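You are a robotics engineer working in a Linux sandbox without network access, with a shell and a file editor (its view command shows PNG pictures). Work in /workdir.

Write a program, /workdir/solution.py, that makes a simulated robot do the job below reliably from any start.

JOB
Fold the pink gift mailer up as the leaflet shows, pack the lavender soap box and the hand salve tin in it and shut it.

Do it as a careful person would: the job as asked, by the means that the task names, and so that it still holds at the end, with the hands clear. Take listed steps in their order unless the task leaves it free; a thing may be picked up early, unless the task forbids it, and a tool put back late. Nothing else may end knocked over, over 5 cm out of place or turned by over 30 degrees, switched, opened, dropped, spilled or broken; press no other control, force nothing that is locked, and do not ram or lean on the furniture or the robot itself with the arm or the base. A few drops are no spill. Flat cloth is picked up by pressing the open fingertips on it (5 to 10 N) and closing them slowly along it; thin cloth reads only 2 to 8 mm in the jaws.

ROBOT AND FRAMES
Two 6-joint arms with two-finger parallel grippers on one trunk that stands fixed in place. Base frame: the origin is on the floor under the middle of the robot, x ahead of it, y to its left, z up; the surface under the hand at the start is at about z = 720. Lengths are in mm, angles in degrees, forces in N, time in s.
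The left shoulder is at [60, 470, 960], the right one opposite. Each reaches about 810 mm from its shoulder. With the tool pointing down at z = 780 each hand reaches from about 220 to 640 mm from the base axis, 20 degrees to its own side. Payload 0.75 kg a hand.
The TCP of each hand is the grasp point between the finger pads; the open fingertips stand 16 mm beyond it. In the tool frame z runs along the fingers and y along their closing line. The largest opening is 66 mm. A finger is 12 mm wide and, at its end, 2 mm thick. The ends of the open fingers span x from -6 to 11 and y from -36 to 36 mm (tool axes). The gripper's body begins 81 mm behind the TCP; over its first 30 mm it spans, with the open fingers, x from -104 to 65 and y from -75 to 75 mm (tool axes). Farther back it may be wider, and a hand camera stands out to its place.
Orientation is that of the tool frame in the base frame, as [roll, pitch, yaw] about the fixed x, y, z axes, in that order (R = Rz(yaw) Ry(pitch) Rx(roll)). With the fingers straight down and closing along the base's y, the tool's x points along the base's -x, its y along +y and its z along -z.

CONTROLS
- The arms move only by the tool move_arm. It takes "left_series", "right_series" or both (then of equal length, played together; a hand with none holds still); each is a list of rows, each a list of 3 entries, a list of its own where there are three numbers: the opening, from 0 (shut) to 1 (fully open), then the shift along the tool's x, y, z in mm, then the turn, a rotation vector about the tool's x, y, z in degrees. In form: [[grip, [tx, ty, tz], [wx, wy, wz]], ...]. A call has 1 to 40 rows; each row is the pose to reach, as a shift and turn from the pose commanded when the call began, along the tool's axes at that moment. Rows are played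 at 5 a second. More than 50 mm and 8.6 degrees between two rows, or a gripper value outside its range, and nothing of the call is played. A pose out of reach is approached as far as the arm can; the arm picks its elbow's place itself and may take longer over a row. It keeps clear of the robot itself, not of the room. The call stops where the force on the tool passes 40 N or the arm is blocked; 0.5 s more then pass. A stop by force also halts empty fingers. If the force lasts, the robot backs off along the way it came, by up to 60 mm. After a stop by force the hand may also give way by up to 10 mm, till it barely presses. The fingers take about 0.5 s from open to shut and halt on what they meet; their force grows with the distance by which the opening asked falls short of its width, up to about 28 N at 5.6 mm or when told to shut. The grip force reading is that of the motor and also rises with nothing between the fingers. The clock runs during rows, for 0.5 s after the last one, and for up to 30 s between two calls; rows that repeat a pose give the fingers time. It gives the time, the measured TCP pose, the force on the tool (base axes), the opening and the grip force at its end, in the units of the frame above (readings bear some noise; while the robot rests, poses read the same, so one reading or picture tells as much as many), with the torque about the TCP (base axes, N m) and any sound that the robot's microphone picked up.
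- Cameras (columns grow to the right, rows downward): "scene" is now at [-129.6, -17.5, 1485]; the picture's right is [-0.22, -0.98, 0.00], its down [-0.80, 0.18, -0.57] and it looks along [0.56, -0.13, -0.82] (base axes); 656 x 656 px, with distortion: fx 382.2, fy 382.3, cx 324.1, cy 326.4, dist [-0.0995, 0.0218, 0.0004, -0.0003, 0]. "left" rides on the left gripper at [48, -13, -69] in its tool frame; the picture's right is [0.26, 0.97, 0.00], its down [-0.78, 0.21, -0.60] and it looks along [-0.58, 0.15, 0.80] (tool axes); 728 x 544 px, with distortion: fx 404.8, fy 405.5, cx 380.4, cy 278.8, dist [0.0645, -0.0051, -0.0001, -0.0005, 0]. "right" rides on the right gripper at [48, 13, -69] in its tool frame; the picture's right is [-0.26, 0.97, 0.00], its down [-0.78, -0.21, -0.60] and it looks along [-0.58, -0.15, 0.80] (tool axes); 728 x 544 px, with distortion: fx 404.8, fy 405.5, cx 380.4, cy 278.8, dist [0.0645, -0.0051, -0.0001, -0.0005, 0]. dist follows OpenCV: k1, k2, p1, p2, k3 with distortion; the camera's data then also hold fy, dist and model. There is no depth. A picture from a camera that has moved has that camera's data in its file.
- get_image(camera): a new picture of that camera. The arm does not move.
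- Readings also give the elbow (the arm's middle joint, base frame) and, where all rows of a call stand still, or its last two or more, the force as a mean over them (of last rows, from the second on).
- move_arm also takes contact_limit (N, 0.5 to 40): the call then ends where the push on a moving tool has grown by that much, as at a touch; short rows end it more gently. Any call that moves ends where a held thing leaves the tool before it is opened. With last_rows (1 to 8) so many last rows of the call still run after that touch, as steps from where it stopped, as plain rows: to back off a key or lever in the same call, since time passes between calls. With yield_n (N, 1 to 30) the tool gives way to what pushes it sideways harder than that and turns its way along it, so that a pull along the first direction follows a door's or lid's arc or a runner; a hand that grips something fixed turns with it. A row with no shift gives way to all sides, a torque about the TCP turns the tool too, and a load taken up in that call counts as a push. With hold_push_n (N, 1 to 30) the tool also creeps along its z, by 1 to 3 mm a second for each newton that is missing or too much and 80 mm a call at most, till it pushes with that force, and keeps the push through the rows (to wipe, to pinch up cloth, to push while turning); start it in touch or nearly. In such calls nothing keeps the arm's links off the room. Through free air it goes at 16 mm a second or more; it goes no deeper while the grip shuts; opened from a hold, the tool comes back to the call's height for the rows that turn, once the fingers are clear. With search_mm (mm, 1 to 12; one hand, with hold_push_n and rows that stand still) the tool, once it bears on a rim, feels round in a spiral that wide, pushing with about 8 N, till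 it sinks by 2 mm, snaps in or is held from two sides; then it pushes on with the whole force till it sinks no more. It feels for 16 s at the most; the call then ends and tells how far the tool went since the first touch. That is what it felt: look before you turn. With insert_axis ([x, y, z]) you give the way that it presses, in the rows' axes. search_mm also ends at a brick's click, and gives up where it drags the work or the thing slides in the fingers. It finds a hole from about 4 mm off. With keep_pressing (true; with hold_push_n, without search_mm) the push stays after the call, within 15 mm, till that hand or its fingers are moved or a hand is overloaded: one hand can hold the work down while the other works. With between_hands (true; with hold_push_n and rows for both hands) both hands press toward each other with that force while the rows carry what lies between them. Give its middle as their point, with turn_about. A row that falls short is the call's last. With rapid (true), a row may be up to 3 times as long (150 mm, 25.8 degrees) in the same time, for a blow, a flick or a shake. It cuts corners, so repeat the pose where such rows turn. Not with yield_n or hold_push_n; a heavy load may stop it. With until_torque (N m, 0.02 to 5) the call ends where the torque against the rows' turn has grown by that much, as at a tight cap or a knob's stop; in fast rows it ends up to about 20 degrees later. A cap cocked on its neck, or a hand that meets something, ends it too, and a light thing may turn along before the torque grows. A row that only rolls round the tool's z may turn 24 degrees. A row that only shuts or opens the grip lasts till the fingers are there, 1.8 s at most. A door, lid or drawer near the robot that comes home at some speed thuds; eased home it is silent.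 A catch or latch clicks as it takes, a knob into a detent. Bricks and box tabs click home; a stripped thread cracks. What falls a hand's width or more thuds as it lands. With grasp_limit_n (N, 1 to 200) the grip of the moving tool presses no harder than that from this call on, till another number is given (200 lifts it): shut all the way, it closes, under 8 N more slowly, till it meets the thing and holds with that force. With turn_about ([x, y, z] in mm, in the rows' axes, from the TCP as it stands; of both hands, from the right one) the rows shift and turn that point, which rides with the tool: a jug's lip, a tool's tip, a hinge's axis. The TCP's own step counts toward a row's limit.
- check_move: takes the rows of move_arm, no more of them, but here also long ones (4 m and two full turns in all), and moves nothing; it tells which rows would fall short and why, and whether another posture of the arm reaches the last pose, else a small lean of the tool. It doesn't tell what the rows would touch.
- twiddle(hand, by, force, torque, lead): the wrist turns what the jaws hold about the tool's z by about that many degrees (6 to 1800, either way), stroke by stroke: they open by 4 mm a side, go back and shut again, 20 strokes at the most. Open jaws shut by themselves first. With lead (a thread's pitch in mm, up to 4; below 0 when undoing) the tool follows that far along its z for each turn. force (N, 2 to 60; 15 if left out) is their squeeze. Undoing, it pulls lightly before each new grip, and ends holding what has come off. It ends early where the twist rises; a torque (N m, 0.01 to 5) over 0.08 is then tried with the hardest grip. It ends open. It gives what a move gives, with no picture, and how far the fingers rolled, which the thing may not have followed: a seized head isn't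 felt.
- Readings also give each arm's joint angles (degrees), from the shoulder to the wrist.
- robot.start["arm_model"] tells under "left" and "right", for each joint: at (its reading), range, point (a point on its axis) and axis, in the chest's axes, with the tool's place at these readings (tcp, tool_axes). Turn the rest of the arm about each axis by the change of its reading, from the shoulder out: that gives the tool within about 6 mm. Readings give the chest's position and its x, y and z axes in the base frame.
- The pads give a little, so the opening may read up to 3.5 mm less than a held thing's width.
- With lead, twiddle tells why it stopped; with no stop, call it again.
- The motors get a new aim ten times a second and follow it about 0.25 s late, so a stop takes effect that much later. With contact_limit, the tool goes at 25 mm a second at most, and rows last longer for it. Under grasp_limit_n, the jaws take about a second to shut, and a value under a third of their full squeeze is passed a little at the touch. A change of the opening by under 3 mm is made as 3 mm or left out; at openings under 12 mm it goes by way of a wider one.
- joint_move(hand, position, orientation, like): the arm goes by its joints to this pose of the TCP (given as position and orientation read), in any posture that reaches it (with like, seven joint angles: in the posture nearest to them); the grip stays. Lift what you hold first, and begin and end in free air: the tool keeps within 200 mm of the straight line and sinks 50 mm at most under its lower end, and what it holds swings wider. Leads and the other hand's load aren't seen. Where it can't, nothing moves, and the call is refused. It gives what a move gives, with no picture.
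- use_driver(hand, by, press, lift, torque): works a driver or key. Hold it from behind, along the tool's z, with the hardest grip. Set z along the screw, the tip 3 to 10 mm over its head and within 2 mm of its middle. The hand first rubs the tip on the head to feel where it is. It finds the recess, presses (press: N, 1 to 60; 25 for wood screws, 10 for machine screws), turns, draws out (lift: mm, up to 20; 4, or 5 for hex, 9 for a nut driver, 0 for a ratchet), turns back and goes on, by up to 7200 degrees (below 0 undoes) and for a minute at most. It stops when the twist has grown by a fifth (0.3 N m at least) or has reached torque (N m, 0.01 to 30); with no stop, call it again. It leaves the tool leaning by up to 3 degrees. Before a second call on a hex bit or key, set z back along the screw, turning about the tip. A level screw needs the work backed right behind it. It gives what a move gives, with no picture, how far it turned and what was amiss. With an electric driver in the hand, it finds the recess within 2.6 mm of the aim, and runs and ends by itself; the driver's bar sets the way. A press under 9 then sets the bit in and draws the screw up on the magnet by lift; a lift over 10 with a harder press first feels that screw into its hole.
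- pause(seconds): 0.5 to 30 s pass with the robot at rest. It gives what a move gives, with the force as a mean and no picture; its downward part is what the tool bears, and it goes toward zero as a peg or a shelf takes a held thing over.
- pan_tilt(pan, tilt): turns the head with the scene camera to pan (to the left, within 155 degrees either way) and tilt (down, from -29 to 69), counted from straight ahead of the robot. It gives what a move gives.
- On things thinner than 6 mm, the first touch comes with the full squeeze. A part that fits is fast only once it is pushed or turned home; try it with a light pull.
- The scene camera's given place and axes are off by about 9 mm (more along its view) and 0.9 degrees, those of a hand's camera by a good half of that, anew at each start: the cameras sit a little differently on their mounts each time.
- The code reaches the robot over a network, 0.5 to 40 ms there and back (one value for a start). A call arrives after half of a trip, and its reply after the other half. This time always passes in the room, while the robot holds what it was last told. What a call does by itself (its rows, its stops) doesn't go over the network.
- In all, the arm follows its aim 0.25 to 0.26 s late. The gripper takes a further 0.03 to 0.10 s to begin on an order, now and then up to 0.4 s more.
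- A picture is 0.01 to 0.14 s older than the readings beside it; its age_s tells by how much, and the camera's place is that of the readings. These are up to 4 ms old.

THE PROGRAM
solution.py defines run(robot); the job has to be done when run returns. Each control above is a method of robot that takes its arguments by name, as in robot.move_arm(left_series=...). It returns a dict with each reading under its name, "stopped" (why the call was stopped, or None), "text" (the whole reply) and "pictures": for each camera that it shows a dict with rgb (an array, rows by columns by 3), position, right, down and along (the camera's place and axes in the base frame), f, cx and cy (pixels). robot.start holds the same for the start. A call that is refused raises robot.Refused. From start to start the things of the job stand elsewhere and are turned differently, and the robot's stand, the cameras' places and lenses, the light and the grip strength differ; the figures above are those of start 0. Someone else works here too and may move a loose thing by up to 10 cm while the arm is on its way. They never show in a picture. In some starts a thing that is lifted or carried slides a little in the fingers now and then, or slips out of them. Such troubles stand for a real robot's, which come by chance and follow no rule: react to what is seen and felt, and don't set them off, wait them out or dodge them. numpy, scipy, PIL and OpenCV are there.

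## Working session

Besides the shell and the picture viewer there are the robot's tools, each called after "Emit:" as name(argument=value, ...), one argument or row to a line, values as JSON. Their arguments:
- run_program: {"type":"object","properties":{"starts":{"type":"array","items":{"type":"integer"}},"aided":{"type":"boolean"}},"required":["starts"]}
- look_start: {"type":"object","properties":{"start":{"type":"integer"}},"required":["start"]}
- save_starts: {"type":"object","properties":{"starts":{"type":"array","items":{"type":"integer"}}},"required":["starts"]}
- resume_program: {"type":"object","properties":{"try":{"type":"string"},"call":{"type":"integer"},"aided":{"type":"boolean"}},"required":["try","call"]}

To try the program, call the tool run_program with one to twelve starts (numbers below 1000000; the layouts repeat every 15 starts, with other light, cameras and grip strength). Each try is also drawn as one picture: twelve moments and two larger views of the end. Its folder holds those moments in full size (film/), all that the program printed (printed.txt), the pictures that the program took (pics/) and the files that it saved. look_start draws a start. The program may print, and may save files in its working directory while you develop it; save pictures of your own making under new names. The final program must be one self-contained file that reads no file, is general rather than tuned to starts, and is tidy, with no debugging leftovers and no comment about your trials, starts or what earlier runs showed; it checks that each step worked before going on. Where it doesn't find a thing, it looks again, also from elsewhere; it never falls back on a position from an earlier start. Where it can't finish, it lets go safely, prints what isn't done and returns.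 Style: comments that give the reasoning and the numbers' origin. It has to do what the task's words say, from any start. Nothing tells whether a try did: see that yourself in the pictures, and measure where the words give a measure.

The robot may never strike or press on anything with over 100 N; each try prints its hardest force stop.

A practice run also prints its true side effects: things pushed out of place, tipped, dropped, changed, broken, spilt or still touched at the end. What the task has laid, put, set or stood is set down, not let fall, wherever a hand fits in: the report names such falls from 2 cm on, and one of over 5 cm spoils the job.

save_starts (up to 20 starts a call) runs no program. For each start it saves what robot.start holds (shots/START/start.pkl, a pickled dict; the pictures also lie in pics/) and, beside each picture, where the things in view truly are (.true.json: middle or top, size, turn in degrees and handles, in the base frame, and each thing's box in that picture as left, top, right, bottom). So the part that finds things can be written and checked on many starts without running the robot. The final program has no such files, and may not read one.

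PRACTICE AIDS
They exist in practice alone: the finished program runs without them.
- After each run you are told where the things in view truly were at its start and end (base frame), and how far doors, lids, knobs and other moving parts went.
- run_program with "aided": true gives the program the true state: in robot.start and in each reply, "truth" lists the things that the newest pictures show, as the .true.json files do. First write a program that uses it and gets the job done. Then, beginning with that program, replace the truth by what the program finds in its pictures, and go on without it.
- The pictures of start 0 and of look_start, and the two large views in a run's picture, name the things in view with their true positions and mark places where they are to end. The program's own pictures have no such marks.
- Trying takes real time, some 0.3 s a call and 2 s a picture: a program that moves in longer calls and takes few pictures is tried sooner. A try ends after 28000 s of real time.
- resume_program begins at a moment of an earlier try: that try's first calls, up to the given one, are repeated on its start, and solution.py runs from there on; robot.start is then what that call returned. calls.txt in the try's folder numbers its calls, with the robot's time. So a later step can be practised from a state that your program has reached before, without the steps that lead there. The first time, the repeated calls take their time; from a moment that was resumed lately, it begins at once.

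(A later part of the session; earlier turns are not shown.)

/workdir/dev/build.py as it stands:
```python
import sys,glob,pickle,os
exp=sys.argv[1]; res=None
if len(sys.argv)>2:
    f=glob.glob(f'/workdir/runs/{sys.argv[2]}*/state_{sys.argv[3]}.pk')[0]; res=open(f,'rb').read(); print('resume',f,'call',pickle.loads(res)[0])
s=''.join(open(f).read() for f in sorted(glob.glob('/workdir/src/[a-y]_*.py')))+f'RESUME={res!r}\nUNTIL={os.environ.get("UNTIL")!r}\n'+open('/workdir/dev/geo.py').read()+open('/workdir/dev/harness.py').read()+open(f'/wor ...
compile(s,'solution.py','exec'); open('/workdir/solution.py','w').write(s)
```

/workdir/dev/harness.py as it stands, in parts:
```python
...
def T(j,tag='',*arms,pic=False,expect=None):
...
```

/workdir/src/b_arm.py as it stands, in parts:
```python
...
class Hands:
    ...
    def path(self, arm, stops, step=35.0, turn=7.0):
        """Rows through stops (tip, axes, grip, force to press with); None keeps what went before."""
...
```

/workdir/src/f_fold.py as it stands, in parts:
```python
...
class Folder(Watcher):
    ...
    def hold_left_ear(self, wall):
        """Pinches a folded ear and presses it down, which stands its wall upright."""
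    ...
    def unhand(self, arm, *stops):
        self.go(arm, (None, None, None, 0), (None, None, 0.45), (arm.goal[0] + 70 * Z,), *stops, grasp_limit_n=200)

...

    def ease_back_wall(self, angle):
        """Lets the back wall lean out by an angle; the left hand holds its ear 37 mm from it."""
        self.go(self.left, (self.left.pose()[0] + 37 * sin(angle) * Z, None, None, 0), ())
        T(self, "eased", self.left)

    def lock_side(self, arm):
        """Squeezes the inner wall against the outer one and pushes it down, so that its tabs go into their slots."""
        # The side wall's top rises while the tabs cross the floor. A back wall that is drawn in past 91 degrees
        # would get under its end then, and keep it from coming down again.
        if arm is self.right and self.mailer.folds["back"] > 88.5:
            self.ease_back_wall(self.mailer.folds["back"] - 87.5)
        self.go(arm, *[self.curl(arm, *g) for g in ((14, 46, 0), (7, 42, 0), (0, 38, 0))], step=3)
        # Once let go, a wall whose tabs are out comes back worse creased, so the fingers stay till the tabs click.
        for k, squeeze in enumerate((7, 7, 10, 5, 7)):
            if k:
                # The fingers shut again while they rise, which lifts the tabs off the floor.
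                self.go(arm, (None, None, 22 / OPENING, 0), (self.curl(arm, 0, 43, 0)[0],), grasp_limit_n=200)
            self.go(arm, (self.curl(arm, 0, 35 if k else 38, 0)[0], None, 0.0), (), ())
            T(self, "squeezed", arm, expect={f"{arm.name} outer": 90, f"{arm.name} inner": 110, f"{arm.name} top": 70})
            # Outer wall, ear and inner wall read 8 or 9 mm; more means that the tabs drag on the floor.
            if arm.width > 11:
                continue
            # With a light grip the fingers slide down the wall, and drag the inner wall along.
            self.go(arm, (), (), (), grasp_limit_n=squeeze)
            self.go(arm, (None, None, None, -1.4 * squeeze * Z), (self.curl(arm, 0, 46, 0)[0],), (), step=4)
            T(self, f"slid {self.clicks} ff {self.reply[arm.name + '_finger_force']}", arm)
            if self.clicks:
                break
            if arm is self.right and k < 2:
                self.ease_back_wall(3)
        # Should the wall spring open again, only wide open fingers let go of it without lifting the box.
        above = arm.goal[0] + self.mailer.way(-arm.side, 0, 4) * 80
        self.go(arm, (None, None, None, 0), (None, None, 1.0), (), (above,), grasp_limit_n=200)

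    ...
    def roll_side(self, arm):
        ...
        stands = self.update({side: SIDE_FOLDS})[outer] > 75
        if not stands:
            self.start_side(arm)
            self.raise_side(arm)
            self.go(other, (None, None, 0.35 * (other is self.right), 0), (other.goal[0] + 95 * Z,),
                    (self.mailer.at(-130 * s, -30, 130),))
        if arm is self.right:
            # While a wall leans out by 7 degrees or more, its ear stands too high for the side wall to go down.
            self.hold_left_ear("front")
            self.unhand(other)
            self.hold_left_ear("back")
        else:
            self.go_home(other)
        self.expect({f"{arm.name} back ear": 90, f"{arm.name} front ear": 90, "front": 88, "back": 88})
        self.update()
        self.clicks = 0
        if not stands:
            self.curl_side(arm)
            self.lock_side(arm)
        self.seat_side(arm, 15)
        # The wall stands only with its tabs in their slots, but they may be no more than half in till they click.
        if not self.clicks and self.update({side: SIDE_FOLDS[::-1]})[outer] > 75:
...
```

Emit:
resume_program(
  try="runs/122_start314",
  call=203,
  aided=true,
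)

```text
start 314: the program ran to its end; ended at 456 s after 3 calls; force stops 0; side effects: gift mailer left back ear is still touched; gift mailer right inner is still touched; gift mailer left front ear is still touched; picture: runs/127_start314/film.png
truly, at the start (base frame, mm): pink gift mailer middle [345.0, -11.0, 721.0], turned -117.0 degrees; lavender soap box middle [314.0, -383.0, 733.0], turned -86.0 degrees; pink gift mailer inside top [349.0, -12.0, 723.0], turned -117.0 degrees; hand salve tin middle [407.0, -383.0, 732.0], turned -90.0 degrees; pink gift mailer front wall middle [265.0, 31.0, 721.0], turned to 0.0 degrees (shut 90.0, open 0.0); pink gift mailer right front ear middle [213.0, -73.0, 721.0], turned to -0.0 degrees (shut 90.0, open 0.0); pink gift mailer right outer wall middle [288.0, -122.0, 721.0], turned to -0.0 degrees (shut 90.0, open 0.0); pink gift mailer back wall middle [426.0, -52.0, 721.0], turned to -0.0 degrees (shut 90.0, open 0.0); pink gift mailer right wall top middle [272.0, -153.0, 721.0], turned to 0.0 degrees (shut 90.0, open 0.0); pink gift mailer left front ear middle [319.0, 134.0, 721.0], turned to -0.0 degrees (shut 90.0, open 0.0); pink gift mailer left outer wall middle [402.0, 101.0, 721.0], turned to -0.0 degrees (shut 90.0, open 0.0); pink gift mailer right back ear middle [371.0, -155.0, 721.0], turned to 0.0 degrees (shut 90.0, open 0.0); pink gift mailer right inner wall middle [256.0, -183.0, 721.0], turned to 0.0 degrees (shut 90.0, open 0.0); pink gift mailer left wall top middle [418.0, 132.0, 721.0], turned to 0.0 degrees (shut 90.0, open 0.0); pink gift mailer left back ear middle [478.0, 52.0, 721.0], turned to 0.0 degrees (shut 90.0, open 0.0); bamboo gift tray middle [359.0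, -383.0, 725.0], turned -90.0 degrees
truly, at the end (base frame, mm): pink gift mailer middle [414.0, 11.0, 721.0], turned -89.0 degrees; lavender soap box middle [314.0, -383.0, 733.0], turned -86.0 degrees; pink gift mailer inside top [418.0, 11.0, 723.0], turned -89.0 degrees; hand salve tin middle [407.0, -383.0, 732.0], turned -90.0 degrees; pink gift mailer right wall top middle [415.0, -79.0, 786.0], turned to 73.3 degrees (shut 90.0, open 0.0); pink gift mailer left back ear middle [449.0, 109.0, 753.0], turned to 72.3 degrees (shut 90.0, open 0.0); pink gift mailer right outer wall middle [415.0, -82.0, 753.0], turned to 89.8 degrees (shut 90.0, open 0.0); pink gift mailer right inner wall middle [415.0, -45.0, 785.0], turned to 18.7 degrees (shut 90.0, open 0.0); pink gift mailer left front ear middle [382.0, 103.0, 751.0], turned to 86.0 degrees (shut 90.0, open 0.0); pink gift mailer left outer wall middle [413.0, 136.0, 722.0], turned to 0.0 degrees (shut 90.0, open 0.0); pink gift mailer left wall top middle [413.0, 171.0, 722.0], turned to 0.5 degrees (shut 90.0, open 0.0); pink gift mailer left lid wing middle [480.0, 117.0, 842.0], turned to 0.0 degrees (shut 90.0, open 0.0); pink gift mailer right lid wing middle [481.0, -94.0, 842.0], turned to 0.0 degrees (shut 90.0, open 0.0); pink gift mailer left inner wall middle [412.0, 205.0, 722.0], turned to 0.1 degrees (shut 90.0, open 0.0); pink gift mailer back wall middle [475.0, 12.0, 753.0], turned to 86.7 degrees (shut 90.0, open 0.0); pink gift mailer front wall middle [356.0, 11.0, 753.0], turned to 92.3 degrees (shut 90.0, open 0.0)
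truly, parts that move: pink gift mailer front wall turns from 90 (shut) to 0 (open) degrees: 0 at the start, 0 to 148.7 on the way, 92.3 at the end; pink gift mailer right front ear turns from 90 (shut) to 0 (open) degrees: -0 at the start, -28.8 to 163 on the way, 89.6 at the end; pink gift mailer right outer wall turns from 90 (shut) to 0 (open) degrees: -0 at the start, -0 to 90.9 on the way, 89.8 at the end; pink gift mailer back wall turns from 90 (shut) to 0 (open) degrees: -0 at the start, -0 to 142.3 on the way, 86.7 at the end; pink gift mailer right wall top turns from 90 (shut) to 0 (open) degrees: 0 at the start, -1.2 to 73.3 on the way, 73.3 at the end; pink gift mailer left front ear turns from 90 (shut) to 0 (open) degrees: -0 at the start, -28.8 to 168.3 on the way, 86 at the end; pink gift mailer left outer wall turns from 90 (shut) to 0 (open) degrees: -0 at the start, -3.6 to 0.7 on the way, 0 at the end; pink gift mailer right back ear turns from 90 (shut) to 0 (open) degrees: 0 at the start, -46.5 to 156.4 on the way, 89.5 at the end
```

```bash
cd /workdir; cat runs/127_start314/log.txt; ls runs/127_start314
```

```text
time: 455.5
left_position: [427.4, 119.3, 767.8]
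left_orientation: [-176.6, 47.1, 167.3]
left_wrist_force: [3.6, 1.6, 6.9]
left_wrist_torque: [-0.07, 0.12, 0.11]
left_gripper_width: 2.5
left_finger_force: 6.3
left_joint angles: [53.5, 37.5, 0.0, 112.0, -110.9, 27.6, 142.8]
left_elbow: [197.0, 285.0, 1162.0]
right_position: [401.7, -84.7, 781.2]
right_orientation: [117.2, 14.3, 162.3]
right_wrist_force: [-7.3, -13.1, 26.5]
right_wrist_torque: [0.88, -0.02, 0.16]
right_gripper_width: 33.2
right_finger_force: 9.3
right_joint angles: [39.9, 40.4, 0.0, 118.6, -32.5, -45.2, 86.4]
right_elbow: [244.0, -316.2, 1149.8]
right joints allow a turn about the tool's z of: [90.0, -260.0]
chest position: [-0.6, -0.1, 959.8]
chest axes: [[1.0, 0.0, 0.0005], [0.0, 1.0, 0.0002], [-0.0005, -0.0002, 1.0]]
head pan, tilt: [-10.1, 57.0]
{'right wall top': 73, 'left back ear': 72, 'right outer wall': 90, 'right back ear': 90, 'right inner wall': 19, 'left front ear': 86, 'left outer wall': 0, 'left wall top': 0, 'left lid wing': 0, 'right lid wing': 0, 'left inner wall': 0, 'back wall': 87, 'front wall': 92}
[414.0, 11.0, 721.0] -89.0 0
calls.txt
film
film.png
log.txt
pics
printed.txt
solution.py
z_left.png
z_right.png
z_scene.png
```

```bash
cd /workdir; python3 -c "
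import cv2,numpy as np
a=cv2.imread('runs/127_start314/z_scene.png')[200:440,200:480]; a=cv2.resize(a,None,fx=544/240,fy=544/240,interpolation=cv2.INTER_CUBIC)
b=cv2.imread('runs/127_start314/z_right.png'); c=cv2.imread('runs/127_start314/z_left.png')
cv2.imwrite('/tmp/v.png',np.hstack([a,b,c]))"; grep -h "ridge\|astride\|bent: r" runs/1[01]*/log.txt runs/126*/log.txt | grep -v "lO\|lT\|lI\| l miss" | cut -c1-170 | tail -90
```

```text
[192] bent: rfe=91 rbe=98 rO=90 rT=60 rI=25 | off [-1. 0.] 0.4 | r miss [-2 -4 -1] F [2 1 9] w 32 f-/right outer:1 f+/right inner:0
[193] astride: rI=21 | off [-1. 0.] 0.4 | r miss [-2 -4 -2] F [ 1 -2 5] w 32 f-/right outer:1 f+/right inner:-0
[203] ridge: F=91 rO=88 rT=98 rI=22 | off [-0.3 0. ] -0.1 | r miss [-0 -5 -7] F [ 1 1 18] w 33 f+/right top:-0 f+/right inner:-1
[195] bent: rfe=91 rbe=98 rO=90 rT=58 rI=26 | off [-0.4 0.5] -0.1 | r miss [-2 -3 -1] F [2 1 9] w 32 f-/right outer:-1 f+/right inner:-1
[196] astride: rfe=93 rT=56 rI=21 | off [-0.4 0.5] -0.1 | r miss [-2 -3 -1] F [ 1 -1 4] w 31 f-/right outer:-0 f+/right inner:-1
[206] ridge: F=91 rO=87 rT=92 rI=29 | off [0.7 0.4] 0.2 | r miss [-0 -2 -8] F [ 4 -1 18] w 34 f-/right outer:-0 f+/right top:0 f+/right inner:-0
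[187] bent: rfe=91 rbe=98 rO=90 rT=58 rI=23 | off [-1.6 1. ] -0.1 | r miss [-3 -4 -2] F [ 2 1 10] w 31 f-/right outer:1 f+/right inner:-0
[188] astride: rfe=92 rI=19 | off [-1.6 1. ] -0.1 | r miss [-2 -4 -2] F [ 0 -0 4] w 31 f+/right inner:0
[198] ridge: F=91 rO=88 rT=98 rI=23 | off [-0.5 -0.5] -0.3 | r miss [-1 -6 -8] F [ 2 0 17] w 32 f+/right top:-2 f+/right inner:-2
[199] astride: rT=58 rI=20 | off [-0.5 0.5] 0.1 | r miss [-2 -2 -1] F [ 0 -0 4] w 31 f-/right outer:1 f+/right inner:-1
[209] ridge: rO=88 rT=98 rI=21 | off [0.1 0.1] -0.1 | r miss [ 2 -1 -6] F [ 3 0 20] w 32 f+/right top:-1 f+/right inner:-1
[188] astride: rfe=92 rT=56 rI=20 | off [-0.8 0. ] 0.2 | r miss [-2 -3 -1] F [ 1 -2 3] w 31 f-/right outer:1 f+/right inner:-1
[198] ridge: F=89 rO=87 rT=91 rI=28 | off [-0.4 -0.1] 0.2 | r miss [ 1 -2 -6] F [ 4 1 19] w 32 f-/right outer:0 f+/right top:-0 f+/right inner:-1
[187] bent: rfe=92 rbe=99 rO=91 rT=60 rI=25 | off [-0.1 0.3] 0.2 | r miss [-3 -3 -2] F [ 3 -0 11] w 32 f-/right outer:-0 f+/right inner:-1
[188] astride: rT=58 rI=20 | off [-0.1 0.3] 0.2 | r miss [-3 -3 -2] F [ 0 -0 4] w 31 f-/right outer:-1 f+/right inner:-1
[198] ridge: F=91 rO=88 rT=98 rI=23 | off [1.8 0.4] 0.2 | r miss [ 0 -3 -8] F [ 2 -0 19] w 33 f-/right outer:-0 f+/right top:-0 f+/right inner:-1
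[187] bent: rfe=90 rbe=97 rO=90 rT=58 rI=27 | off [-0.5 0.4] 0.2 | r miss [-2 -3 -2] F [ 2 2 10] w 32 f-/right outer:-0 f+/right inner:-1
[188] astride: rT=57 rI=21 | off [-0.5 0.4] 0.2 | r miss [-3 -3 -2] F [2 0 3] w 31 f-/right outer:-1 f+/right inner:-1
[198] ridge: rO=88 rT=93 rI=26 | off [ 0.2 -0.1] 0.1 | r miss [ 1 -3 -6] F [ 3 1 19] w 32 f-/right outer:1 f+/right top:-1 f+/right inner:-1
[197] astride: rT=61 rI=21 | off [-0.3 0.1] -0.0 | r miss [-2 -4 -2] F [ 2 -1 4] w 31 f-/right outer:0 f+/right inner:-1
[207] ridge: rO=88 rT=98 rI=24 | off [0.7 0.7] -0.2 | r miss [-0 -3 -7] F [ 5 -2 22] w 33 f-/right outer:1 f+/right top:0 f+/right inner:0
[192] bent: rfe=90 rbe=96 rO=90 rT=62 rI=21 | off [-2. 0.6] 0.4 | r miss [-3 -3 -1] F [1 2 9] w 32 f-/right outer:0 f+/right inner:-1
[193] astride: rI=18 | off [-2. 0.6] 0.4 | r miss [-3 -3 -2] F [ 2 -3 4] w 31 f-/right outer:0 f+/right inner:-1
[203] ridge: rO=88 rT=98 rI=22 | off [-0.4 1.1] -0.1 | r miss [-1 -3 -7] F [ 3 -1 18] w 32 f-/right outer:1 f+/right top:-0 f+/right inner:-1
[187] bent: rfe=90 rbe=95 rO=90 rT=55 rI=27 | off [-2.7 0.7] 0.1 | r miss [-1 -4 -0] F [0 0 9] w 31 f+/right inner:1
[188] astride: rT=57 rI=24 | off [-2.7 0.7] 0.1 | r miss [-2 -3 -1] F [ 1 -1 4] w 31 f+/right inner:1
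[198] ridge: rO=88 rT=98 rI=23 | off [-2.3 -0.1] -0.4 | r miss [-1 -5 -7] F [ 2 0 18] w 32 f+/right top:-1 f+/right inner:-2
```

View /tmp/v.png

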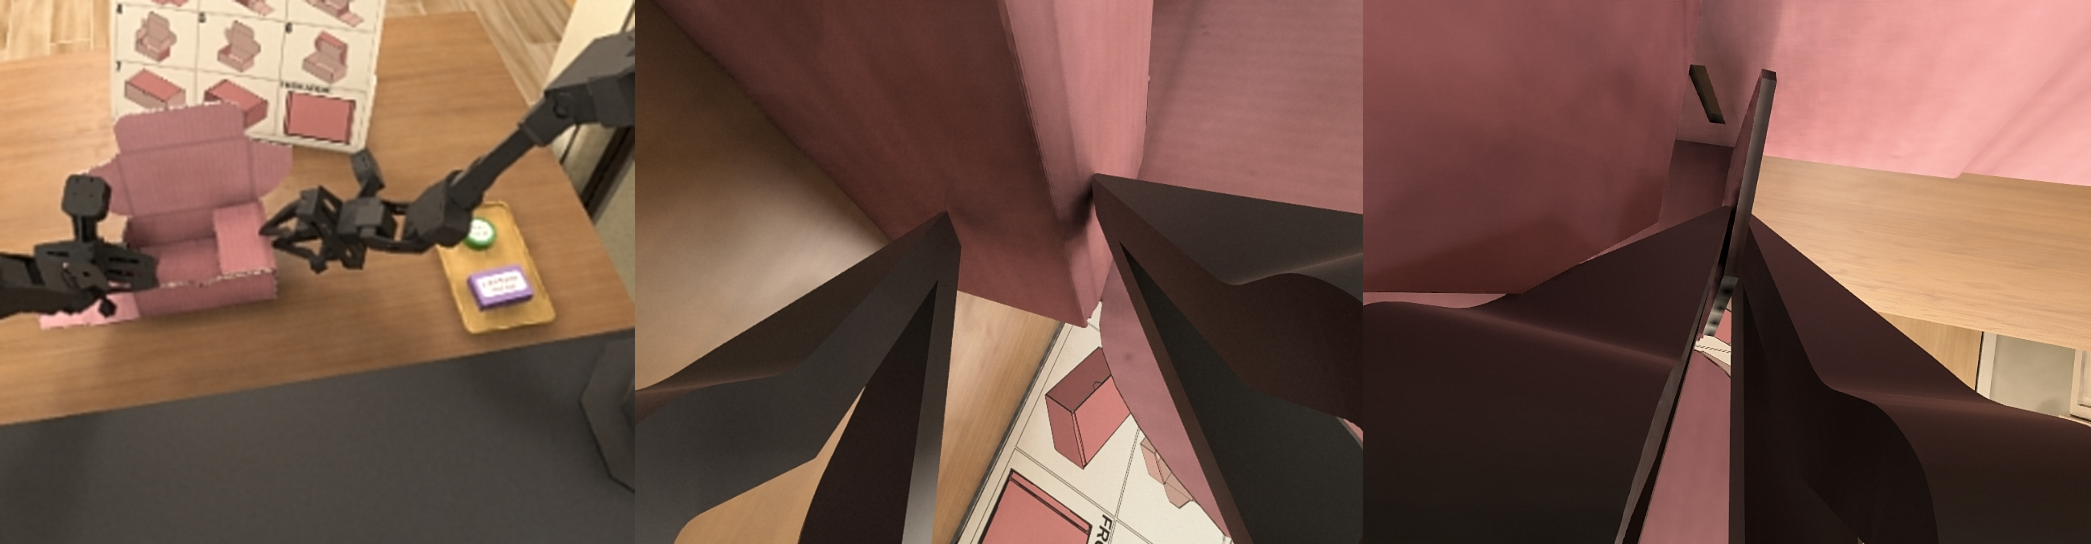

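```bash
cd /workdir; sed -n 1,110p src/c_vision.py; grep -h "ear held\|ridge" runs/1[01]*/log.txt runs/126*/log.txt | grep -v "ridge.*lT" | cut -c1-130 | tail -45
```

```text
# ---------------------------------------------------------------- pictures


def axes_of(picture):
    u, _, vt = np.linalg.svd(np.column_stack([picture["right"], picture["down"], picture["along"]]))
    return u @ vt


def patches(faint, strong):
    """Those connected areas of a faint colour that have it strongly in five pixels or more."""
    count, parts = cv2.connectedComponents(np.uint8(faint))
    return np.uint8(np.bincount(parts[faint & strong], minlength=count)[parts] >= 5)


class View:
    """A picture with its camera's pose and the colour maps that the fits use."""

    def __init__(self, picture, pose=None, thin=11):
        self.rgb = np.asarray(picture["rgb"])
        self.f = vec(picture["f"], picture.get("fy", picture["f"]))
        self.c = vec(picture["cx"], picture["cy"])
        self.dist = np.array(picture.get("dist", np.zeros(5)), float)
        self.pose = pose or (np.array(picture["position"], float), axes_of(picture))
        smooth = cv2.GaussianBlur(self.rgb.astype(np.float32), (0, 0), 0.8)
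        r, g, b = np.moveaxis(smooth, -1, 0)
        self.light = r + g + b + 30
        # Wood, paper and the robot have as much green as the mean of red and blue, in any light. The card
        # lacks a tenth of its light in green, lit or shaded. The lower quartile stands for the colour cast,
        # within limits, since card or tray may fill the picture.
        share = (r + b - 2 * g) / self.light
        share -= np.clip(np.percentile(share[::4, ::4], 25), -0.035, 0.01)
        # The card has 0.7 to 0.9 times as much blue as red, the soap box as much or more. Wood in glare
        # looks reddish too, but has under 0.87 times as much blue as green, and the card about as much.
        burnt = r > 245
        pink = (share > 0.055) & (b < np.where(burnt, 0.97, 0.92) * r) & (b > 0.89 * g)
        # Bright light burns out the red of flat card. Then only its blue tells it from paper, which has 7 % less.
        blue = np.median((b / (g + 1))[pink]) if pink.any() else 1.0
        self.pink = np.uint8(np.where(burnt, b > (blue - 0.05) * g, pink))
        # In still more light, card and paper are both plain white. Then the card is what lies between the hands.
        blank = burnt & (np.maximum(g, b) > 251) & (b > 0.95 * g)
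        if blank.any():
            spots = self.on_plane(np.argwhere(blank)[:, ::-1], TABLE)
            self.pink[blank] = (np.abs(spots[:, :2] - (350, 0)) < (260, 330)).all(1)
        # The colour in which the card's edges are found must not be burnt out, or they would seem to lie farther out.
        self.tint = 1.5 * (b - g) if (self.pink & burnt).sum() > 0.1 * self.pink.sum() else share * self.light
        # A gift's colour is faint on thin, blurred rims, and elsewhere farther from grey than any cast takes white.
        self.purple = patches((share > 0.04) & (b > 0.92 * r) & (b > np.where(burnt, blue + 0.07, 1.05) * g),
                              (b - g > 0.06 * self.light) & (b > 80))
        self.green = patches((share < -0.04) & (g > 0.95 * r) & ~burnt,
                             (g - np.maximum(r, b) > 0.04 * self.light) & (g > 50))
        # Black and dark grey areas are the robot, unless they are thin (in pixels), as the card's cut edges are.
        white = np.percentile(r[::4, ::4], 99) * (1 + blank.mean())
        grey = (np.abs(share) < 0.055) & (r - b < 0.27 * r) & (r < 0.5 * white) | (r < 0.28 * white)
        robot = cv2.morphologyEx(np.uint8(grey), cv2.MORPH_OPEN, np.ones((thin, thin)))
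        self.hidden = cv2.dilate(robot, np.ones((thin + 2, thin + 2)))
        self.hidden[:4] = self.hidden[-4:] = self.hidden[:, :4] = self.hidden[:, -4:] = 1

    def project(self, points, pose=None):
        C, R = pose or self.pose
        P = (points - C) @ R
        xy = P[..., :2] / np.maximum(P[..., 2:], 1e-3)
        x, y = xy[..., 0], xy[..., 1]
        k1, k2, p1, p2 = self.dist[:4]
        r = np.minimum(x * x + y * y, 3.0)
        k = 1 + k1 * r + k2 * r * r
        bent = np.stack([x * k + 2 * p1 * x * y + p2 * (r + 2 * x * x),
                         y * k + 2 * p2 * x * y + p1 * (r + 2 * y * y)], -1)
        return bent * self.f + self.c

    def rays(self, pixels):
        K = np.array([[self.f[0], 0, self.c[0]], [0, self.f[1], self.c[1]], [0, 0, 1]])
        xy = cv2.undistortPoints(np.asarray(pixels, float).reshape(-1, 1, 2), K, self.dist).reshape(-1, 2)
        return np.column_stack([xy, np.ones(len(xy))]) @ self.pose[1].T

    def on_plane(self, pixels, z):
        C, rays = self.pose[0], self.rays(pixels)
        return C + rays * ((z - C[2]) / rays[:, 2:])

    def sample(self, image, pixels, order=0, outside=0):
        return map_coordinates(image, [pixels[..., 1], pixels[..., 0]], order=order, cval=outside)

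    def across(self, points, along, outward):
        """The pixels of points on an edge, and the picture's direction across the edge, outward."""
        at = self.project(points)
        t = self.project(points + 0.5 * along) - at
        n = np.stack([t[:, 1], -t[:, 0]], 1) / (np.linalg.norm(t, axis=1, keepdims=True) + 1e-9)
        return at, n * np.sign(((self.project(points + 0.5 * outward) - at) * n).sum(1, keepdims=True))

    def find_edges(self, points, along, outward, reach):
        """For points on the card's outline: where the pink ends, within reach pixels across the edge."""
        at, n = self.across(points, along, outward)
        s = np.arange(-reach - 3, reach + 3.01, 0.5)
        line = at[:, None] + n[:, None] * s[:, None]
        colour, hidden = self.sample(self.tint, line, 1), self.sample(self.hidden, line, outside=1)
        drop = np.zeros_like(colour)
        drop[:, 6:-6] = (colour[:, 4:-8] - colour[:, 8:-4]) * self.sample(self.pink, line)[:, 2:-10]
        drop[hidden > 0] = 0
        i, j = np.arange(len(at)), np.clip((drop * np.exp(-0.5 * (s / reach) ** 2)).argmax(1), 1, len(s) - 2)
        before, peak, after = drop[i, j - 1], drop[i, j], drop[i, j + 1]
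        finer = np.clip(0.5 * (before - after) / (before - 2 * peak + after - 1e-6), -1, 1)
        seen = (hidden[:, len(s) // 2] == 0) & ((points - self.pose[0]) @ self.pose[1][:, 2] > 20)
        # Grain makes steps of up to 8 in this colour; the edge of shaded card makes one of about 18.
        return seen, seen & (peak > 10), at + n * (s[j] + 0.5 * finer)[:, None], n


# ---------------------------------------------------------------- the mailer

TABLE = 720.0
CARD = 2.7
# The die line in the mailer's own frame (mm): origin in the middle of the floor, u to the right,
[197] ear held: F=92 rfe=90 rbe=96 rT=57 rI=18 | off [-1.8 0.8] 0.2 | l miss [-1 -1 0] F [-3 -3 9] w 3 f+/left front ear:-3
[201] ear held: B=89 rbe=90 lbe=72 rT=55 | off [-1. 1.5] -0.2 | l miss [-4 3 -0] F [-1 1 9] w 2 f+/left back ear:-0 f-/left back e
[203] ridge: F=91 rO=88 rT=98 rI=22 | off [-0.3 0. ] -0.1 | r miss [-0 -5 -7] F [ 1 1 18] w 33 f+/right top:-0 f+/right inner:-1
[200] ear held: F=92 rfe=90 rbe=97 lfe=90 rT=52 rI=19 | off [-1. 1.] -0.1 | l miss [-1 -2 1] F [-4 -4 9] w 3 f+/left front ear:1 f
[204] ear held: B=88 rbe=90 lfe=86 lbe=72 rT=51 | off [-0.7 1.3] -0.5 | l miss [-4 3 0] F [-2 2 8] w 3 f+/left back ear:1 f-/left 
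[206] ridge: F=91 rO=87 rT=92 rI=29 | off [0.7 0.4] 0.2 | r miss [-0 -2 -8] F [ 4 -1 18] w 34 f-/right outer:-0 f+/right top:0 f+/
[192] ear held: F=92 rfe=90 rbe=96 lfe=89 rT=53 rI=17 | off [-1.9 1. ] -0.0 | l miss [-1 -1 -0] F [-2 -3 8] w 3 f+/left front ear:
[196] ear held: B=90 rbe=90 lfe=84 lbe=73 rT=52 | off [-1.9 2. ] -0.7 | l miss [-3 3 -1] F [0 2 7] w 2 f+/left back ear:-1 f-/left
[198] ridge: F=91 rO=88 rT=98 rI=23 | off [-0.5 -0.5] -0.3 | r miss [-1 -6 -8] F [ 2 0 17] w 32 f+/right top:-2 f+/right inner:-2
[203] ear held: F=92 rbe=95 lfe=90 rT=55 rI=17 | off [-3.7 -0.2] -0.5 | l miss [-3 -2 -0] F [-5 -5 10] w 3 f+/left front ear:0 f-/
[207] ear held: F=90 B=89 rbe=90 lfe=84 lbe=73 rT=53 | off [-2.3 1. ] -1.3 | l miss [-4 3 -0] F [-3 -0 8] w 2 f+/left back ear:-0 
[209] ridge: rO=88 rT=98 rI=21 | off [0.1 0.1] -0.1 | r miss [ 2 -1 -6] F [ 3 0 20] w 32 f+/right top:-1 f+/right inner:-1
[192] ear held: F=92 rfe=90 rbe=95 lfe=90 rT=53 rI=19 | off [-2. 0.1] 0.2 | l miss [-1 -2 -0] F [-4 -4 8] w 3 f+/left front ear:0 
[196] ear held: F=91 B=91 rbe=90 lfe=85 lbe=71 rT=51 rW=-2 | off [-1.4 0.8] -0.1 | l miss [-5 1 -2] F [0 3 5] w 2 f+/left back ear
[198] ridge: F=89 rO=87 rT=91 rI=28 | off [-0.4 -0.1] 0.2 | r miss [ 1 -2 -6] F [ 4 1 19] w 32 f-/right outer:0 f+/right top:-0 f+
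[192] ear held: F=92 rfe=90 rbe=96 lfe=90 rT=54 rI=18 | off [-0.8 1.1] -0.0 | l miss [-1 -3 -2] F [-4 -4 9] w 3 f-/left front ear:
[196] ear held: B=91 rbe=90 lfe=87 lbe=72 rT=53 rW=-1 | off [-0.1 1.9] -0.7 | l miss [-3 2 -3] F [-1 2 4] w 3 f+/left back ear:1 f
[198] ridge: F=91 rO=88 rT=98 rI=23 | off [1.8 0.4] 0.2 | r miss [ 0 -3 -8] F [ 2 -0 19] w 33 f-/right outer:-0 f+/right top:-0 f+
[192] ear held: F=92 rbe=96 lfe=90 rT=55 rI=20 | off [-0.9 0.4] 0.1 | l miss [-0 -3 0] F [-4 -5 9] w 3 f+/left front ear:1 f-/left
[196] ear held: F=91 B=88 rbe=90 lfe=84 lbe=73 rT=53 | off [-0.4 1.4] -0.5 | l miss [-3 3 0] F [-1 2 8] w 2 f+/left back ear:-0 f-
[198] ridge: rO=88 rT=93 rI=26 | off [ 0.2 -0.1] 0.1 | r miss [ 1 -3 -6] F [ 3 1 19] w 32 f-/right outer:1 f+/right top:-1 f+/righ
[201] ear held: F=92 rfe=90 rbe=96 lfe=90 rT=58 rI=19 | off [-1.4 1. ] -0.2 | l miss [-1 -4 -1] F [-4 -4 8] w 3 f+/left front ear:
[205] ear held: F=91 B=89 rbe=90 lfe=83 lbe=72 rT=56 | off [-1.1 1.9] -0.8 | l miss [-4 1 0] F [0 0 8] w 3 f+/left back ear:0 f-/l
[207] ridge: rO=88 rT=98 rI=24 | off [0.7 0.7] -0.2 | r miss [-0 -3 -7] F [ 5 -2 22] w 33 f-/right outer:1 f+/right top:0 f+/right
[197] ear held: F=92 lfe=90 rT=60 rI=16 | off [-2.2 0.8] 0.3 | l miss [-2 -2 0] F [-4 -4 10] w 3 f-/left front ear:-1
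[201] ear held: F=91 B=87 rbe=90 lfe=86 lbe=73 rT=58 | off [-1.6 2.6] -0.2 | l miss [-5 5 0] F [-3 1 10] w 2 f-/left back ear:-2
[203] ridge: rO=88 rT=98 rI=22 | off [-0.4 1.1] -0.1 | r miss [-1 -3 -7] F [ 3 -1 18] w 32 f-/right outer:1 f+/right top:-0 f+/rig
[192] ear held: F=92 lfe=91 rT=54 rI=21 | off [-2.7 0.8] 0.1 | l miss [-0 -0 1] F [-4 -4 9] w 3 f+/left front ear:-1
[196] ear held: F=91 B=87 rbe=90 lfe=85 lbe=72 rT=52 | off [-2.4 1.5] -0.7 | l miss [-4 4 0] F [-2 1 10] w 3 f+/left back ear:-1 f
[198] ridge: rO=88 rT=98 rI=23 | off [-2.3 -0.1] -0.4 | r miss [-1 -5 -7] F [ 2 0 18] w 32 f+/right top:-1 f+/right inner:-2
```

Emit:
resume_program(
  try="runs/122_start314",
  call=202,
  aided=true,
)

```text
start 314: the program ran to its end; ended at 454 s after 3 calls; force stops 0; side effects: gift mailer left back ear is still touched; gift mailer right inner is still touched; gift mailer left front ear is still touched; picture: runs/128_start314/film.png
truly, at the start (base frame, mm): pink gift mailer middle [345.0, -11.0, 721.0], turned -117.0 degrees; lavender soap box middle [314.0, -383.0, 733.0], turned -86.0 degrees; pink gift mailer inside top [349.0, -12.0, 723.0], turned -117.0 degrees; hand salve tin middle [407.0, -383.0, 732.0], turned -90.0 degrees; pink gift mailer front wall middle [265.0, 31.0, 721.0], turned to 0.0 degrees (shut 90.0, open 0.0); pink gift mailer right front ear middle [213.0, -73.0, 721.0], turned to -0.0 degrees (shut 90.0, open 0.0); pink gift mailer right outer wall middle [288.0, -122.0, 721.0], turned to -0.0 degrees (shut 90.0, open 0.0); pink gift mailer back wall middle [426.0, -52.0, 721.0], turned to -0.0 degrees (shut 90.0, open 0.0); pink gift mailer right wall top middle [272.0, -153.0, 721.0], turned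 to 0.0 degrees (shut 90.0, open 0.0); pink gift mailer left front ear middle [319.0, 134.0, 721.0], turned to -0.0 degrees (shut 90.0, open 0.0); pink gift mailer left outer wall middle [402.0, 101.0, 721.0], turned to -0.0 degrees (shut 90.0, open 0.0); pink gift mailer right back ear middle [371.0, -155.0, 721.0], turned to 0.0 degrees (shut 90.0, open 0.0); pink gift mailer right inner wall middle [256.0, -183.0, 721.0], turned to 0.0 degrees (shut 90.0, open 0.0); pink gift mailer left wall top middle [418.0, 132.0, 721.0], turned to 0.0 degrees (shut 90.0, open 0.0); pink gift mailer left back ear middle [478.0, 52.0, 721.0], turned to 0.0 degrees (shut 90.0, open 0.0); bamboo gift tray middle [359.0, -383.0, 725.0], turned -90.0 degrees
truly, at the end (base frame, mm): pink gift mailer middle [414.0, 11.0, 721.0], turned -90.0 degrees; lavender soap box middle [314.0, -383.0, 733.0], turned -86.0 degrees; pink gift mailer inside top [418.0, 11.0, 723.0], turned -90.0 degrees; hand salve tin middle [407.0, -383.0, 732.0], turned -90.0 degrees; pink gift mailer right wall top middle [415.0, -79.0, 787.0], turned to 51.5 degrees (shut 90.0, open 0.0); pink gift mailer left back ear middle [449.0, 109.0, 753.0], turned to 72.2 degrees (shut 90.0, open 0.0); pink gift mailer right outer wall middle [415.0, -82.0, 753.0], turned to 90.4 degrees (shut 90.0, open 0.0); pink gift mailer right inner wall middle [415.0, -48.0, 801.0], turned to 15.6 degrees (shut 90.0, open 0.0); pink gift mailer left front ear middle [382.0, 103.0, 751.0], turned to 85.9 degrees (shut 90.0, open 0.0); pink gift mailer left outer wall middle [413.0, 136.0, 722.0], turned to 0.0 degrees (shut 90.0, open 0.0); pink gift mailer left wall top middle [413.0, 171.0, 722.0], turned to 0.5 degrees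 (shut 90.0, open 0.0); pink gift mailer right lid wing middle [481.0, -94.0, 842.0], turned to 0.0 degrees (shut 90.0, open 0.0); pink gift mailer left lid wing middle [480.0, 117.0, 842.0], turned to 0.0 degrees (shut 90.0, open 0.0); pink gift mailer left inner wall middle [413.0, 205.0, 722.0], turned to 0.1 degrees (shut 90.0, open 0.0); pink gift mailer back wall middle [475.0, 11.0, 753.0], turned to 86.6 degrees (shut 90.0, open 0.0); pink gift mailer front wall middle [357.0, 11.0, 753.0], turned to 92.3 degrees (shut 90.0, open 0.0)
truly, parts that move: pink gift mailer front wall turns from 90 (shut) to 0 (open) degrees: 0 at the start, 0 to 148.7 on the way, 92.3 at the end; pink gift mailer right front ear turns from 90 (shut) to 0 (open) degrees: -0 at the start, -28.8 to 163 on the way, 90 at the end; pink gift mailer right outer wall turns from 90 (shut) to 0 (open) degrees: -0 at the start, -0 to 90.9 on the way, 90.4 at the end; pink gift mailer back wall turns from 90 (shut) to 0 (open) degrees: -0 at the start, -0 to 142.3 on the way, 86.6 at the end; pink gift mailer right wall top turns from 90 (shut) to 0 (open) degrees: 0 at the start, -1.2 to 55.9 on the way, 51.5 at the end; pink gift mailer left front ear turns from 90 (shut) to 0 (open) degrees: -0 at the start, -28.8 to 168.3 on the way, 85.9 at the end; pink gift mailer left outer wall turns from 90 (shut) to 0 (open) degrees: -0 at the start, -3.6 to 0.7 on the way, 0 at the end; pink gift mailer right back ear turns from 90 (shut) to 0 (open) degrees: 0 at the start, -46.5 to 156.4 on the way, 90 at the end
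```

```bash
cd /workdir; sed -n 110,135p src/c_vision.py; python3 - <<'E'
import sys
sys.path.insert(0,'dev'); from ed import sub
sub('f_fold.py','''    def ease_back_wall(self, angle):
        """Lets the back wall lean out by an angle; the left hand holds its ear 37 mm from it."""''','''    def ease_wall(self, angle):
        """Lets the wall whose ear the left hand holds, 37 mm from it, lean out by an angle."""''')
sub('f_fold.py','self.ease_back_wall(self.mailer','self.ease_wall(self.mailer')
sub('f_fold.py','self.ease_back_wall(3)','self.ease_wall(3)')
sub('f_fold.py','''            self.hold_left_ear("front")
            self.unhand(other)
''','''            self.hold_left_ear("front")
            # Pressed right down, the ear leaves its wall at 92 degrees, where the inner side wall would land on it.
            self.ease_wall(4)
            self.unhand(other)
            T(self, "unhanded", other)
''')
E
UNTIL=right python3 dev/build.py e40 126_start314 lears; cat dev/e40.py
```

```text
# The die line in the mailer's own frame (mm): origin in the middle of the floor, u to the right,
# v toward the lid. Each panel: parent, a point on its crease, the crease's axis, and its outline,
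# anticlockwise. Panels of the left side are mirror images of those of the right.
EAR = [(89.75, 62.3), (141, 62.3), (144.8, 66.4), (144.9, 104), (119.7, 118), (89.75, 120)]
HALF = {
    "back ear": ("back", (89.75, 0), -Y, EAR),
    "front ear": ("front", (89.75, 0), -Y, [(u, -v) for u, v in EAR[::-1]]),
    "outer": ("floor", (93.2, 0), -Y, [(93.2, -60.4), (156.3, -60.4), (156.3, 60.4), (93.2, 60.4)]),
    "top": ("outer", (156.3, 0), -Y, [(156.3, -56.6), (163.1, -56.3), (163.1, 56.3), (156.3, 56.6)]),
    "inner": ("top", (163.1, 0), -Y, [(163.1, -56.3), (224.1, -53.4), (224.1, 53.4), (163.1, 56.3)]),
    "wing": ("lid", (81.7, 0), -Y, [(81.7, 124), (96.1, 127.8), (108, 135.8), (117.9, 146.1), (127.3, 158.8),
                                    (136, 173.3), (136.1, 211.4), (81.7, 230.6)]),
}
PANELS = {
    "floor": (None, (0, 0), X, [(-93.2, -59.1), (93.2, -59.1), (93.2, 59.1), (-93.2, 59.1)]),
    "front": ("floor", (0, -59.1), -X, [(-89.75, -121.9), (-11, -121.9), (-7.5, -114), (0, -111), (7.5, -114),
                                        (11, -121.9), (89.75, -121.9), (89.75, -59.1), (-89.75, -59.1)]),
    "back": ("floor", (0, 59.1), X, [(-89.75, 59.1), (89.75, 59.1), (89.75, 122.1), (-89.75, 122.1)]),
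    "lid": ("back", (0, 122.1), X, [(-81.7, 122.1), (81.7, 122.1), (81.7, 236.6), (-81.7, 236.6)]),
    "tuck": ("lid", (0, 236.6), X, [(-77.5, 236.6), (77.5, 236.6), (77.5, 276.5), (71.4, 287.6), (60.1, 293.8),
                                    (-60.1, 293.8), (-71.4, 287.6), (-77.5, 276.5)]),
}
for _side, _s in (("right", 1), ("left", -1)):
    for _name, (_parent, _at, _axis, _outline) in HALF.items():
        PANELS[f"{_side} {_name}"] = (f"{_side} {_parent}" if _parent in HALF else _parent, (_s * _at[0], 0),
                                      _s * _axis, [(_s * u, v) for u, v in _outline[::_s]])
resume /workdir/runs/126_start314/state_lears.pk call 163

def run(robot):
    j=begin(robot); names='cal back front rears lears right left soap tin rwing lwing shut'.split()
    try:
        for k,(name,*step) in enumerate(steps_of(j)):
            if k<getattr(j,'done',0): continue
            if RESUME and getattr(j,'fails',0) and not hasattr(j,'resumed'): j.resumed=1; j.fails=0; j.withdraw()
            if not attempt(j,name,*step): print('GAVE UP',name); return
            j.done=k+1; T(j,'DONE '+name); mark(j,names[k])
            if names[k]==UNTIL: return
        j.go_home(*j.arms)
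    except Stop as e: print('STOP',e)
```

Emit:
resume_program(
  try="runs/126_start314",
  call=163,
  aided=true,
)

```text
start 314: the program ran to its end; ended at 500 s after 62 calls; force stops 0; side effects: none; picture: runs/129_start314/film.png
truly, at the start (base frame, mm): pink gift mailer middle [345.0, -11.0, 721.0], turned -117.0 degrees; lavender soap box middle [314.0, -383.0, 733.0], turned -86.0 degrees; pink gift mailer inside top [349.0, -12.0, 723.0], turned -117.0 degrees; hand salve tin middle [407.0, -383.0, 732.0], turned -90.0 degrees; pink gift mailer front wall middle [265.0, 31.0, 721.0], turned to 0.0 degrees (shut 90.0, open 0.0); pink gift mailer right front ear middle [213.0, -73.0, 721.0], turned to -0.0 degrees (shut 90.0, open 0.0); pink gift mailer right outer wall middle [288.0, -122.0, 721.0], turned to -0.0 degrees (shut 90.0, open 0.0); pink gift mailer back wall middle [426.0, -52.0, 721.0], turned to -0.0 degrees (shut 90.0, open 0.0); pink gift mailer right wall top middle [272.0, -153.0, 721.0], turned to 0.0 degrees (shut 90.0, open 0.0); pink gift mailer left front ear middle [319.0, 134.0, 721.0], turned to -0.0 degrees (shut 90.0, open 0.0); pink gift mailer left outer wall middle [402.0, 101.0, 721.0], turned to -0.0 degrees (shut 90.0, open 0.0); pink gift mailer right back ear middle [371.0, -155.0, 721.0], turned to 0.0 degrees (shut 90.0, open 0.0); pink gift mailer right inner wall middle [256.0, -183.0, 721.0], turned to 0.0 degrees (shut 90.0, open 0.0); pink gift mailer left wall top middle [418.0, 132.0, 721.0], turned to 0.0 degrees (shut 90.0, open 0.0); pink gift mailer left back ear middle [478.0, 52.0, 721.0], turned to 0.0 degrees (shut 90.0, open 0.0); bamboo gift tray middle [359.0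, -383.0, 725.0], turned -90.0 degrees
truly, at the end (base frame, mm): pink gift mailer middle [404.0, -3.0, 721.0], turned -87.0 degrees; lavender soap box middle [314.0, -383.0, 733.0], turned -86.0 degrees; pink gift mailer inside top [408.0, -3.0, 723.0], turned -87.0 degrees; hand salve tin middle [407.0, -383.0, 732.0], turned -90.0 degrees; pink gift mailer left inner wall middle [395.0, 191.0, 723.0], turned to 0.3 degrees (shut 90.0, open 0.0); pink gift mailer left lid wing middle [457.0, 105.0, 843.0], turned to 0.0 degrees (shut 90.0, open 0.0); pink gift mailer left wall top middle [396.0, 157.0, 722.0], turned to 0.4 degrees (shut 90.0, open 0.0); pink gift mailer left outer wall middle [398.0, 122.0, 722.0], turned to 0.6 degrees (shut 90.0, open 0.0); pink gift mailer left front ear middle [367.0, 87.0, 751.0], turned to 86.3 degrees (shut 90.0, open 0.0); pink gift mailer left back ear middle [433.0, 97.0, 752.0], turned to 70.8 degrees (shut 90.0, open 0.0); bamboo gift tray middle [359.0, -383.0, 725.0], turned -90.0 degrees; pink gift mailer right lid wing middle [468.0, -105.0, 843.0], turned to 0.0 degrees (shut 90.0, open 0.0); pink gift mailer right wall top middle [409.0, -93.0, 785.0], turned to 85.2 degrees (shut 90.0, open 0.0); pink gift mailer lid middle [463.0, 0.0, 842.0], turned to -0.1 degrees (shut 90.0, open 0.0); pink gift mailer tuck flap middle [462.0, 0.0, 927.0], turned to -0.0 degrees (shut 90.0, open 0.0); pink gift mailer right outer wall middle [409.0, -96.0, 753.0], turned to 89.6 degrees (shut 90.0, open 0.0)
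truly, parts that move: pink gift mailer front wall turns from 90 (shut) to 0 (open) degrees: 0 at the start, 0 to 148.7 on the way, 90.5 at the end; pink gift mailer right front ear turns from 90 (shut) to 0 (open) degrees: -0 at the start, -28.9 to 163.7 on the way, 83.5 at the end; pink gift mailer right outer wall turns from 90 (shut) to 0 (open) degrees: -0 at the start, -0 to 90.3 on the way, 89.6 at the end; pink gift mailer back wall turns from 90 (shut) to 0 (open) degrees: -0 at the start, -0 to 142.3 on the way, 90.4 at the end; pink gift mailer right wall top turns from 90 (shut) to 0 (open) degrees: 0 at the start, -1.2 to 99 on the way, 85.2 at the end; pink gift mailer left front ear turns from 90 (shut) to 0 (open) degrees: -0 at the start, -28.9 to 168.1 on the way, 86.3 at the end; pink gift mailer left outer wall turns from 90 (shut) to 0 (open) degrees: -0 at the start, -3.8 to 2.5 on the way, 0.6 at the end; pink gift mailer right back ear turns from 90 (shut) to 0 (open) degrees: 0 at the start, -46.6 to 156.2 on the way, 89.5 at the end
```

```bash
cd /workdir; cut -c1-190 runs/129_start314/log.txt | grep -v "^   see"
```

```text
   nip heel 0.1 slant -0.4
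[176] nipped: F=82 rbe=79 lfe=86 lbe=81 | off [0.1 0.5] 0.1 | r miss [ 1 -1 -0] F [-1 1 11] w 66 f-/right outer:-0 f-/right top:-0 f+/right inner:-2 f+/table:0
[177] tilted: rT=14 rI=19 | off [0.1 0.5] 0.1 | r miss [ 0 -1 -1] F [ 9 -2 17] w 64 f-/right back ear:-5 f-/right front ear:-7 f-/right outer:-1 f-/right top:-1 f+/right inner:-3
[190] under: B=76 rT=8 rI=16 | off [-1.3 0.6] 0.1 | r miss [2 0 0] F [ 4 2 -2] w 0 f+/right inner:-2
[192] bent: rbe=96 rO=90 rT=63 rI=21 | off [-1.7 0.6] 0.2 | r miss [-2 -3 -1] F [ 2 1 10] w 32 f-/right outer:0 f+/right inner:-0
[193] astride: rI=18 | off [-1.7 0.6] 0.2 | r miss [-2 -3 -2] F [ 1 -2 4] w 31 f-/right outer:1 f+/right inner:-0
[197] ear held: F=92 rbe=95 lfe=90 rT=61 rI=16 | off [-1.9 0.8] 0.4 | l miss [-2 -2 -0] F [-5 -5 9] w 3 f-/left front ear:-1
[198] eased: lfe=89 | off [-2.3 1.2] 0.1 | l miss [-1 0 -2] F [ 4 3 -4] w 2 f+/left front ear:0 f-/left front ear:-1
[199] unhanded: F=91 lfe=86 | off [-2.3 1.6] 0.1 | l miss [1 1 2] F [ 1 0 -2] w 29
[202] ear held: B=89 rbe=90 lbe=72 rT=59 | off [-2. 1.8] -0.0 | l miss [-5 4 0] F [-1 2 8] w 3 f-/left back ear:-1
[204] ridge: rO=88 rT=95 rI=25 | off [-0.3 0.7] -0.0 | r miss [-0 -3 -7] F [-1 3 17] w 32 f-/right front ear:0 f-/right outer:0 f+/right top:-0 f+/right inner:-1
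[205] curl 22: rO=90 rT=99 rI=57 | off [-0.1 0.7] -0.1 | r miss [-0 1 2] F [ 2 -1 4] w 28 f-/right front ear:-2 f-/right outer:0 f+/right inner:1
MARK curlright call 205 t 461.5
[207] squeezed: lfe=87 rO=89 rT=74 rI=99 lO=2 | off [ 2. -1.3] -0.5 tilt 2 z 725.0 | r miss [-2 -1 2] F [-2 1 -2] w 14 f-/right front ear:-3 f-/right outer:-1 f-/right top:-0
[209] squeezed: B=91 lbe=71 rT=68 rI=112 | off [ 5.1 -2.4] -0.1 tilt 2 z 725.0 | r miss [ 4 -2 -4] F [-3 2 -4] w 8 f-/right front ear:-4 f-/right outer:-2 f-/right top:-1 f+/right inner:1
[211] slid 0 ff 6.9: lfe=86 rT=80 rI=101 lO=1 | off [ 4.5 -4.1] -0.4 | r miss [ 4 -3 -5] F [ 3 -3 10] w 9 f-/right front ear:-2 f-/right outer:-0 f+/right inner:0
   MSG 212 heard: click, click
[212] eased: | off [ 3.6 -4.4] -0.0 | l miss [-1 -1 -2] F [2 1 0] w 3 f-/left back ear:-1
[214] squeezed: | off [ 4.6 -4.4] -0.0 tilt 1 z 724.0 | r miss [ 4 -1 -4] F [-3 1 -5] w 8 f-/right front ear:-3 f-/right outer:-1 f-/right top:-1 f+/right inner:0
[216] slid 2 ff 9.5: rO=90 | off [ 4.4 -7.4] -0.8 | r miss [ 4 -3 -5] F [ 4 -4 12] w 9 f-/right front ear:-2 f-/right outer:-0 f+/right inner:-0
[219] seated: rT=85 rI=95 | off [ 3.9 -6.6] -0.4 | r miss [ 1 -1 -1] F [-2 4 13] w 0 f+/right top:0 f-/right top:-1 f+/right inner:0 f-/right inner:-1
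[225] DONE the right wall: | off [-0.1 0.5] -0.0
MARK right call 225 t 500.4
```

```bash
cd /workdir; grep -h -B1 "eased" runs/1[012]*/log.txt | cut -c1-150 | tail -50
```

```text
  down clicks 0 w 8.4 ff 20.8 {'F': None, 'B': (90.7, 0), 'rfe': (89.8, 0), 'rbe': None, 'rO': (90.3, 0), 'rT': (72.9, 0), 'rI': (107.3, 0)} [409.0, 1
eased clicks 0 w 13.6 ff 0.0 {'F': None, 'B': (89.4, 0), 'rfe': (89.5, 0), 'rbe': None, 'rO': (89.8, 0), 'rT': (74.6, 0), 'rI': (104.5, 0)} [411.0, 11
--
[220] slid 0 ff 8.2: lfe=85 lO=1 | off [ 2. -4.6] 0.7 | r miss [ 1 -3 -2] F [ 3 -3 11] w 9 f-/right back ear:-6 f-/right outer:-1 f+/right inner:0
[221] eased: lfe=84 lbe=69 | off [ 1.8 -4.9] 0.9 | l miss [-1 -0 -0] F [ 3 2 -0] w 3 f+/left back ear:0 f-/left back ear:-0 f-/left front ear:-0
--
[225] slid 0 ff 8.5: rT=77 rI=103 | off [ 2. -2.6] 1.8 tilt 1 z 723.0 | r miss [ 2 -4 -3] F [ 4 -5 11] w 9 f-/right back ear:-4 f-/right outer:-0 f-/r
[226] eased: | off [ 1.7 -2.8] 2.1 tilt 1 z 724.0 | l miss [-1 -1 -1] F [ 2 2 -1] w 3 f+/left back ear:-0 f-/left back ear:0
--
MARK curlright call 207 t 483.5
[208] eased: | off [-1. 0.4] -0.3 | l miss [-2 1 -0] F [1 1 0] w 3 f+/left back ear:0 f-/left back ear:0
--
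MARK curlright call 199 t 454.0
[200] eased: lfe=82 lbe=71 rI=58 | off [-1.5 -0.8] -0.1 | l miss [-2 -1 -1] F [3 3 0] w 2 f+/left back ear:-1 f-/left back ear:1 f-/left front ear:-0
--
MARK curlright call 199 t 454.2
[200] eased: lfe=85 | off [-1.2 -0. ] 0.2 | l miss [-1 0 -1] F [1 1 1] w 3 f+/left back ear:-0 f-/left back ear:0 f-/left front ear:1
--
MARK curlright call 199 t 453.6
[200] eased: | off [1.2 0.4] 0.7 | l miss [-1 1 -2] F [ 0 -1 1] w 3 f-/left back ear:-1
--
MARK curlright call 200 t 454.0
[201] eased: | off [-0.7 -0.2] -0.1 | l miss [-0 0 -1] F [1 0 1] w 2 f+/left back ear:-1 f-/left back ear:-0 f-/left front ear:0
--
MARK curlright call 208 t 478.0
[209] eased: lbe=71 | off [-0.3 -0.1] 0.1 tilt 1 z 723.0 | l miss [-2 -1 1] F [ 2 1 -0] w 3 f+/left back ear:0 f-/left back ear:-0 f-/left front ear:1
--
[197] ear held: F=92 rbe=95 lfe=90 rT=61 rI=16 | off [-1.9 0.8] 0.4 | l miss [-2 -2 -0] F [-5 -5 9] w 3 f-/left front ear:-1
[198] eased: lfe=89 | off [-2.3 1.2] 0.1 | l miss [-1 0 -2] F [ 4 3 -4] w 2 f+/left front ear:0 f-/left front ear:-1
--
   MSG 212 heard: click, click
[212] eased: | off [ 3.6 -4.4] -0.0 | l miss [-1 -1 -2] F [2 1 0] w 3 f-/left back ear:-1
```

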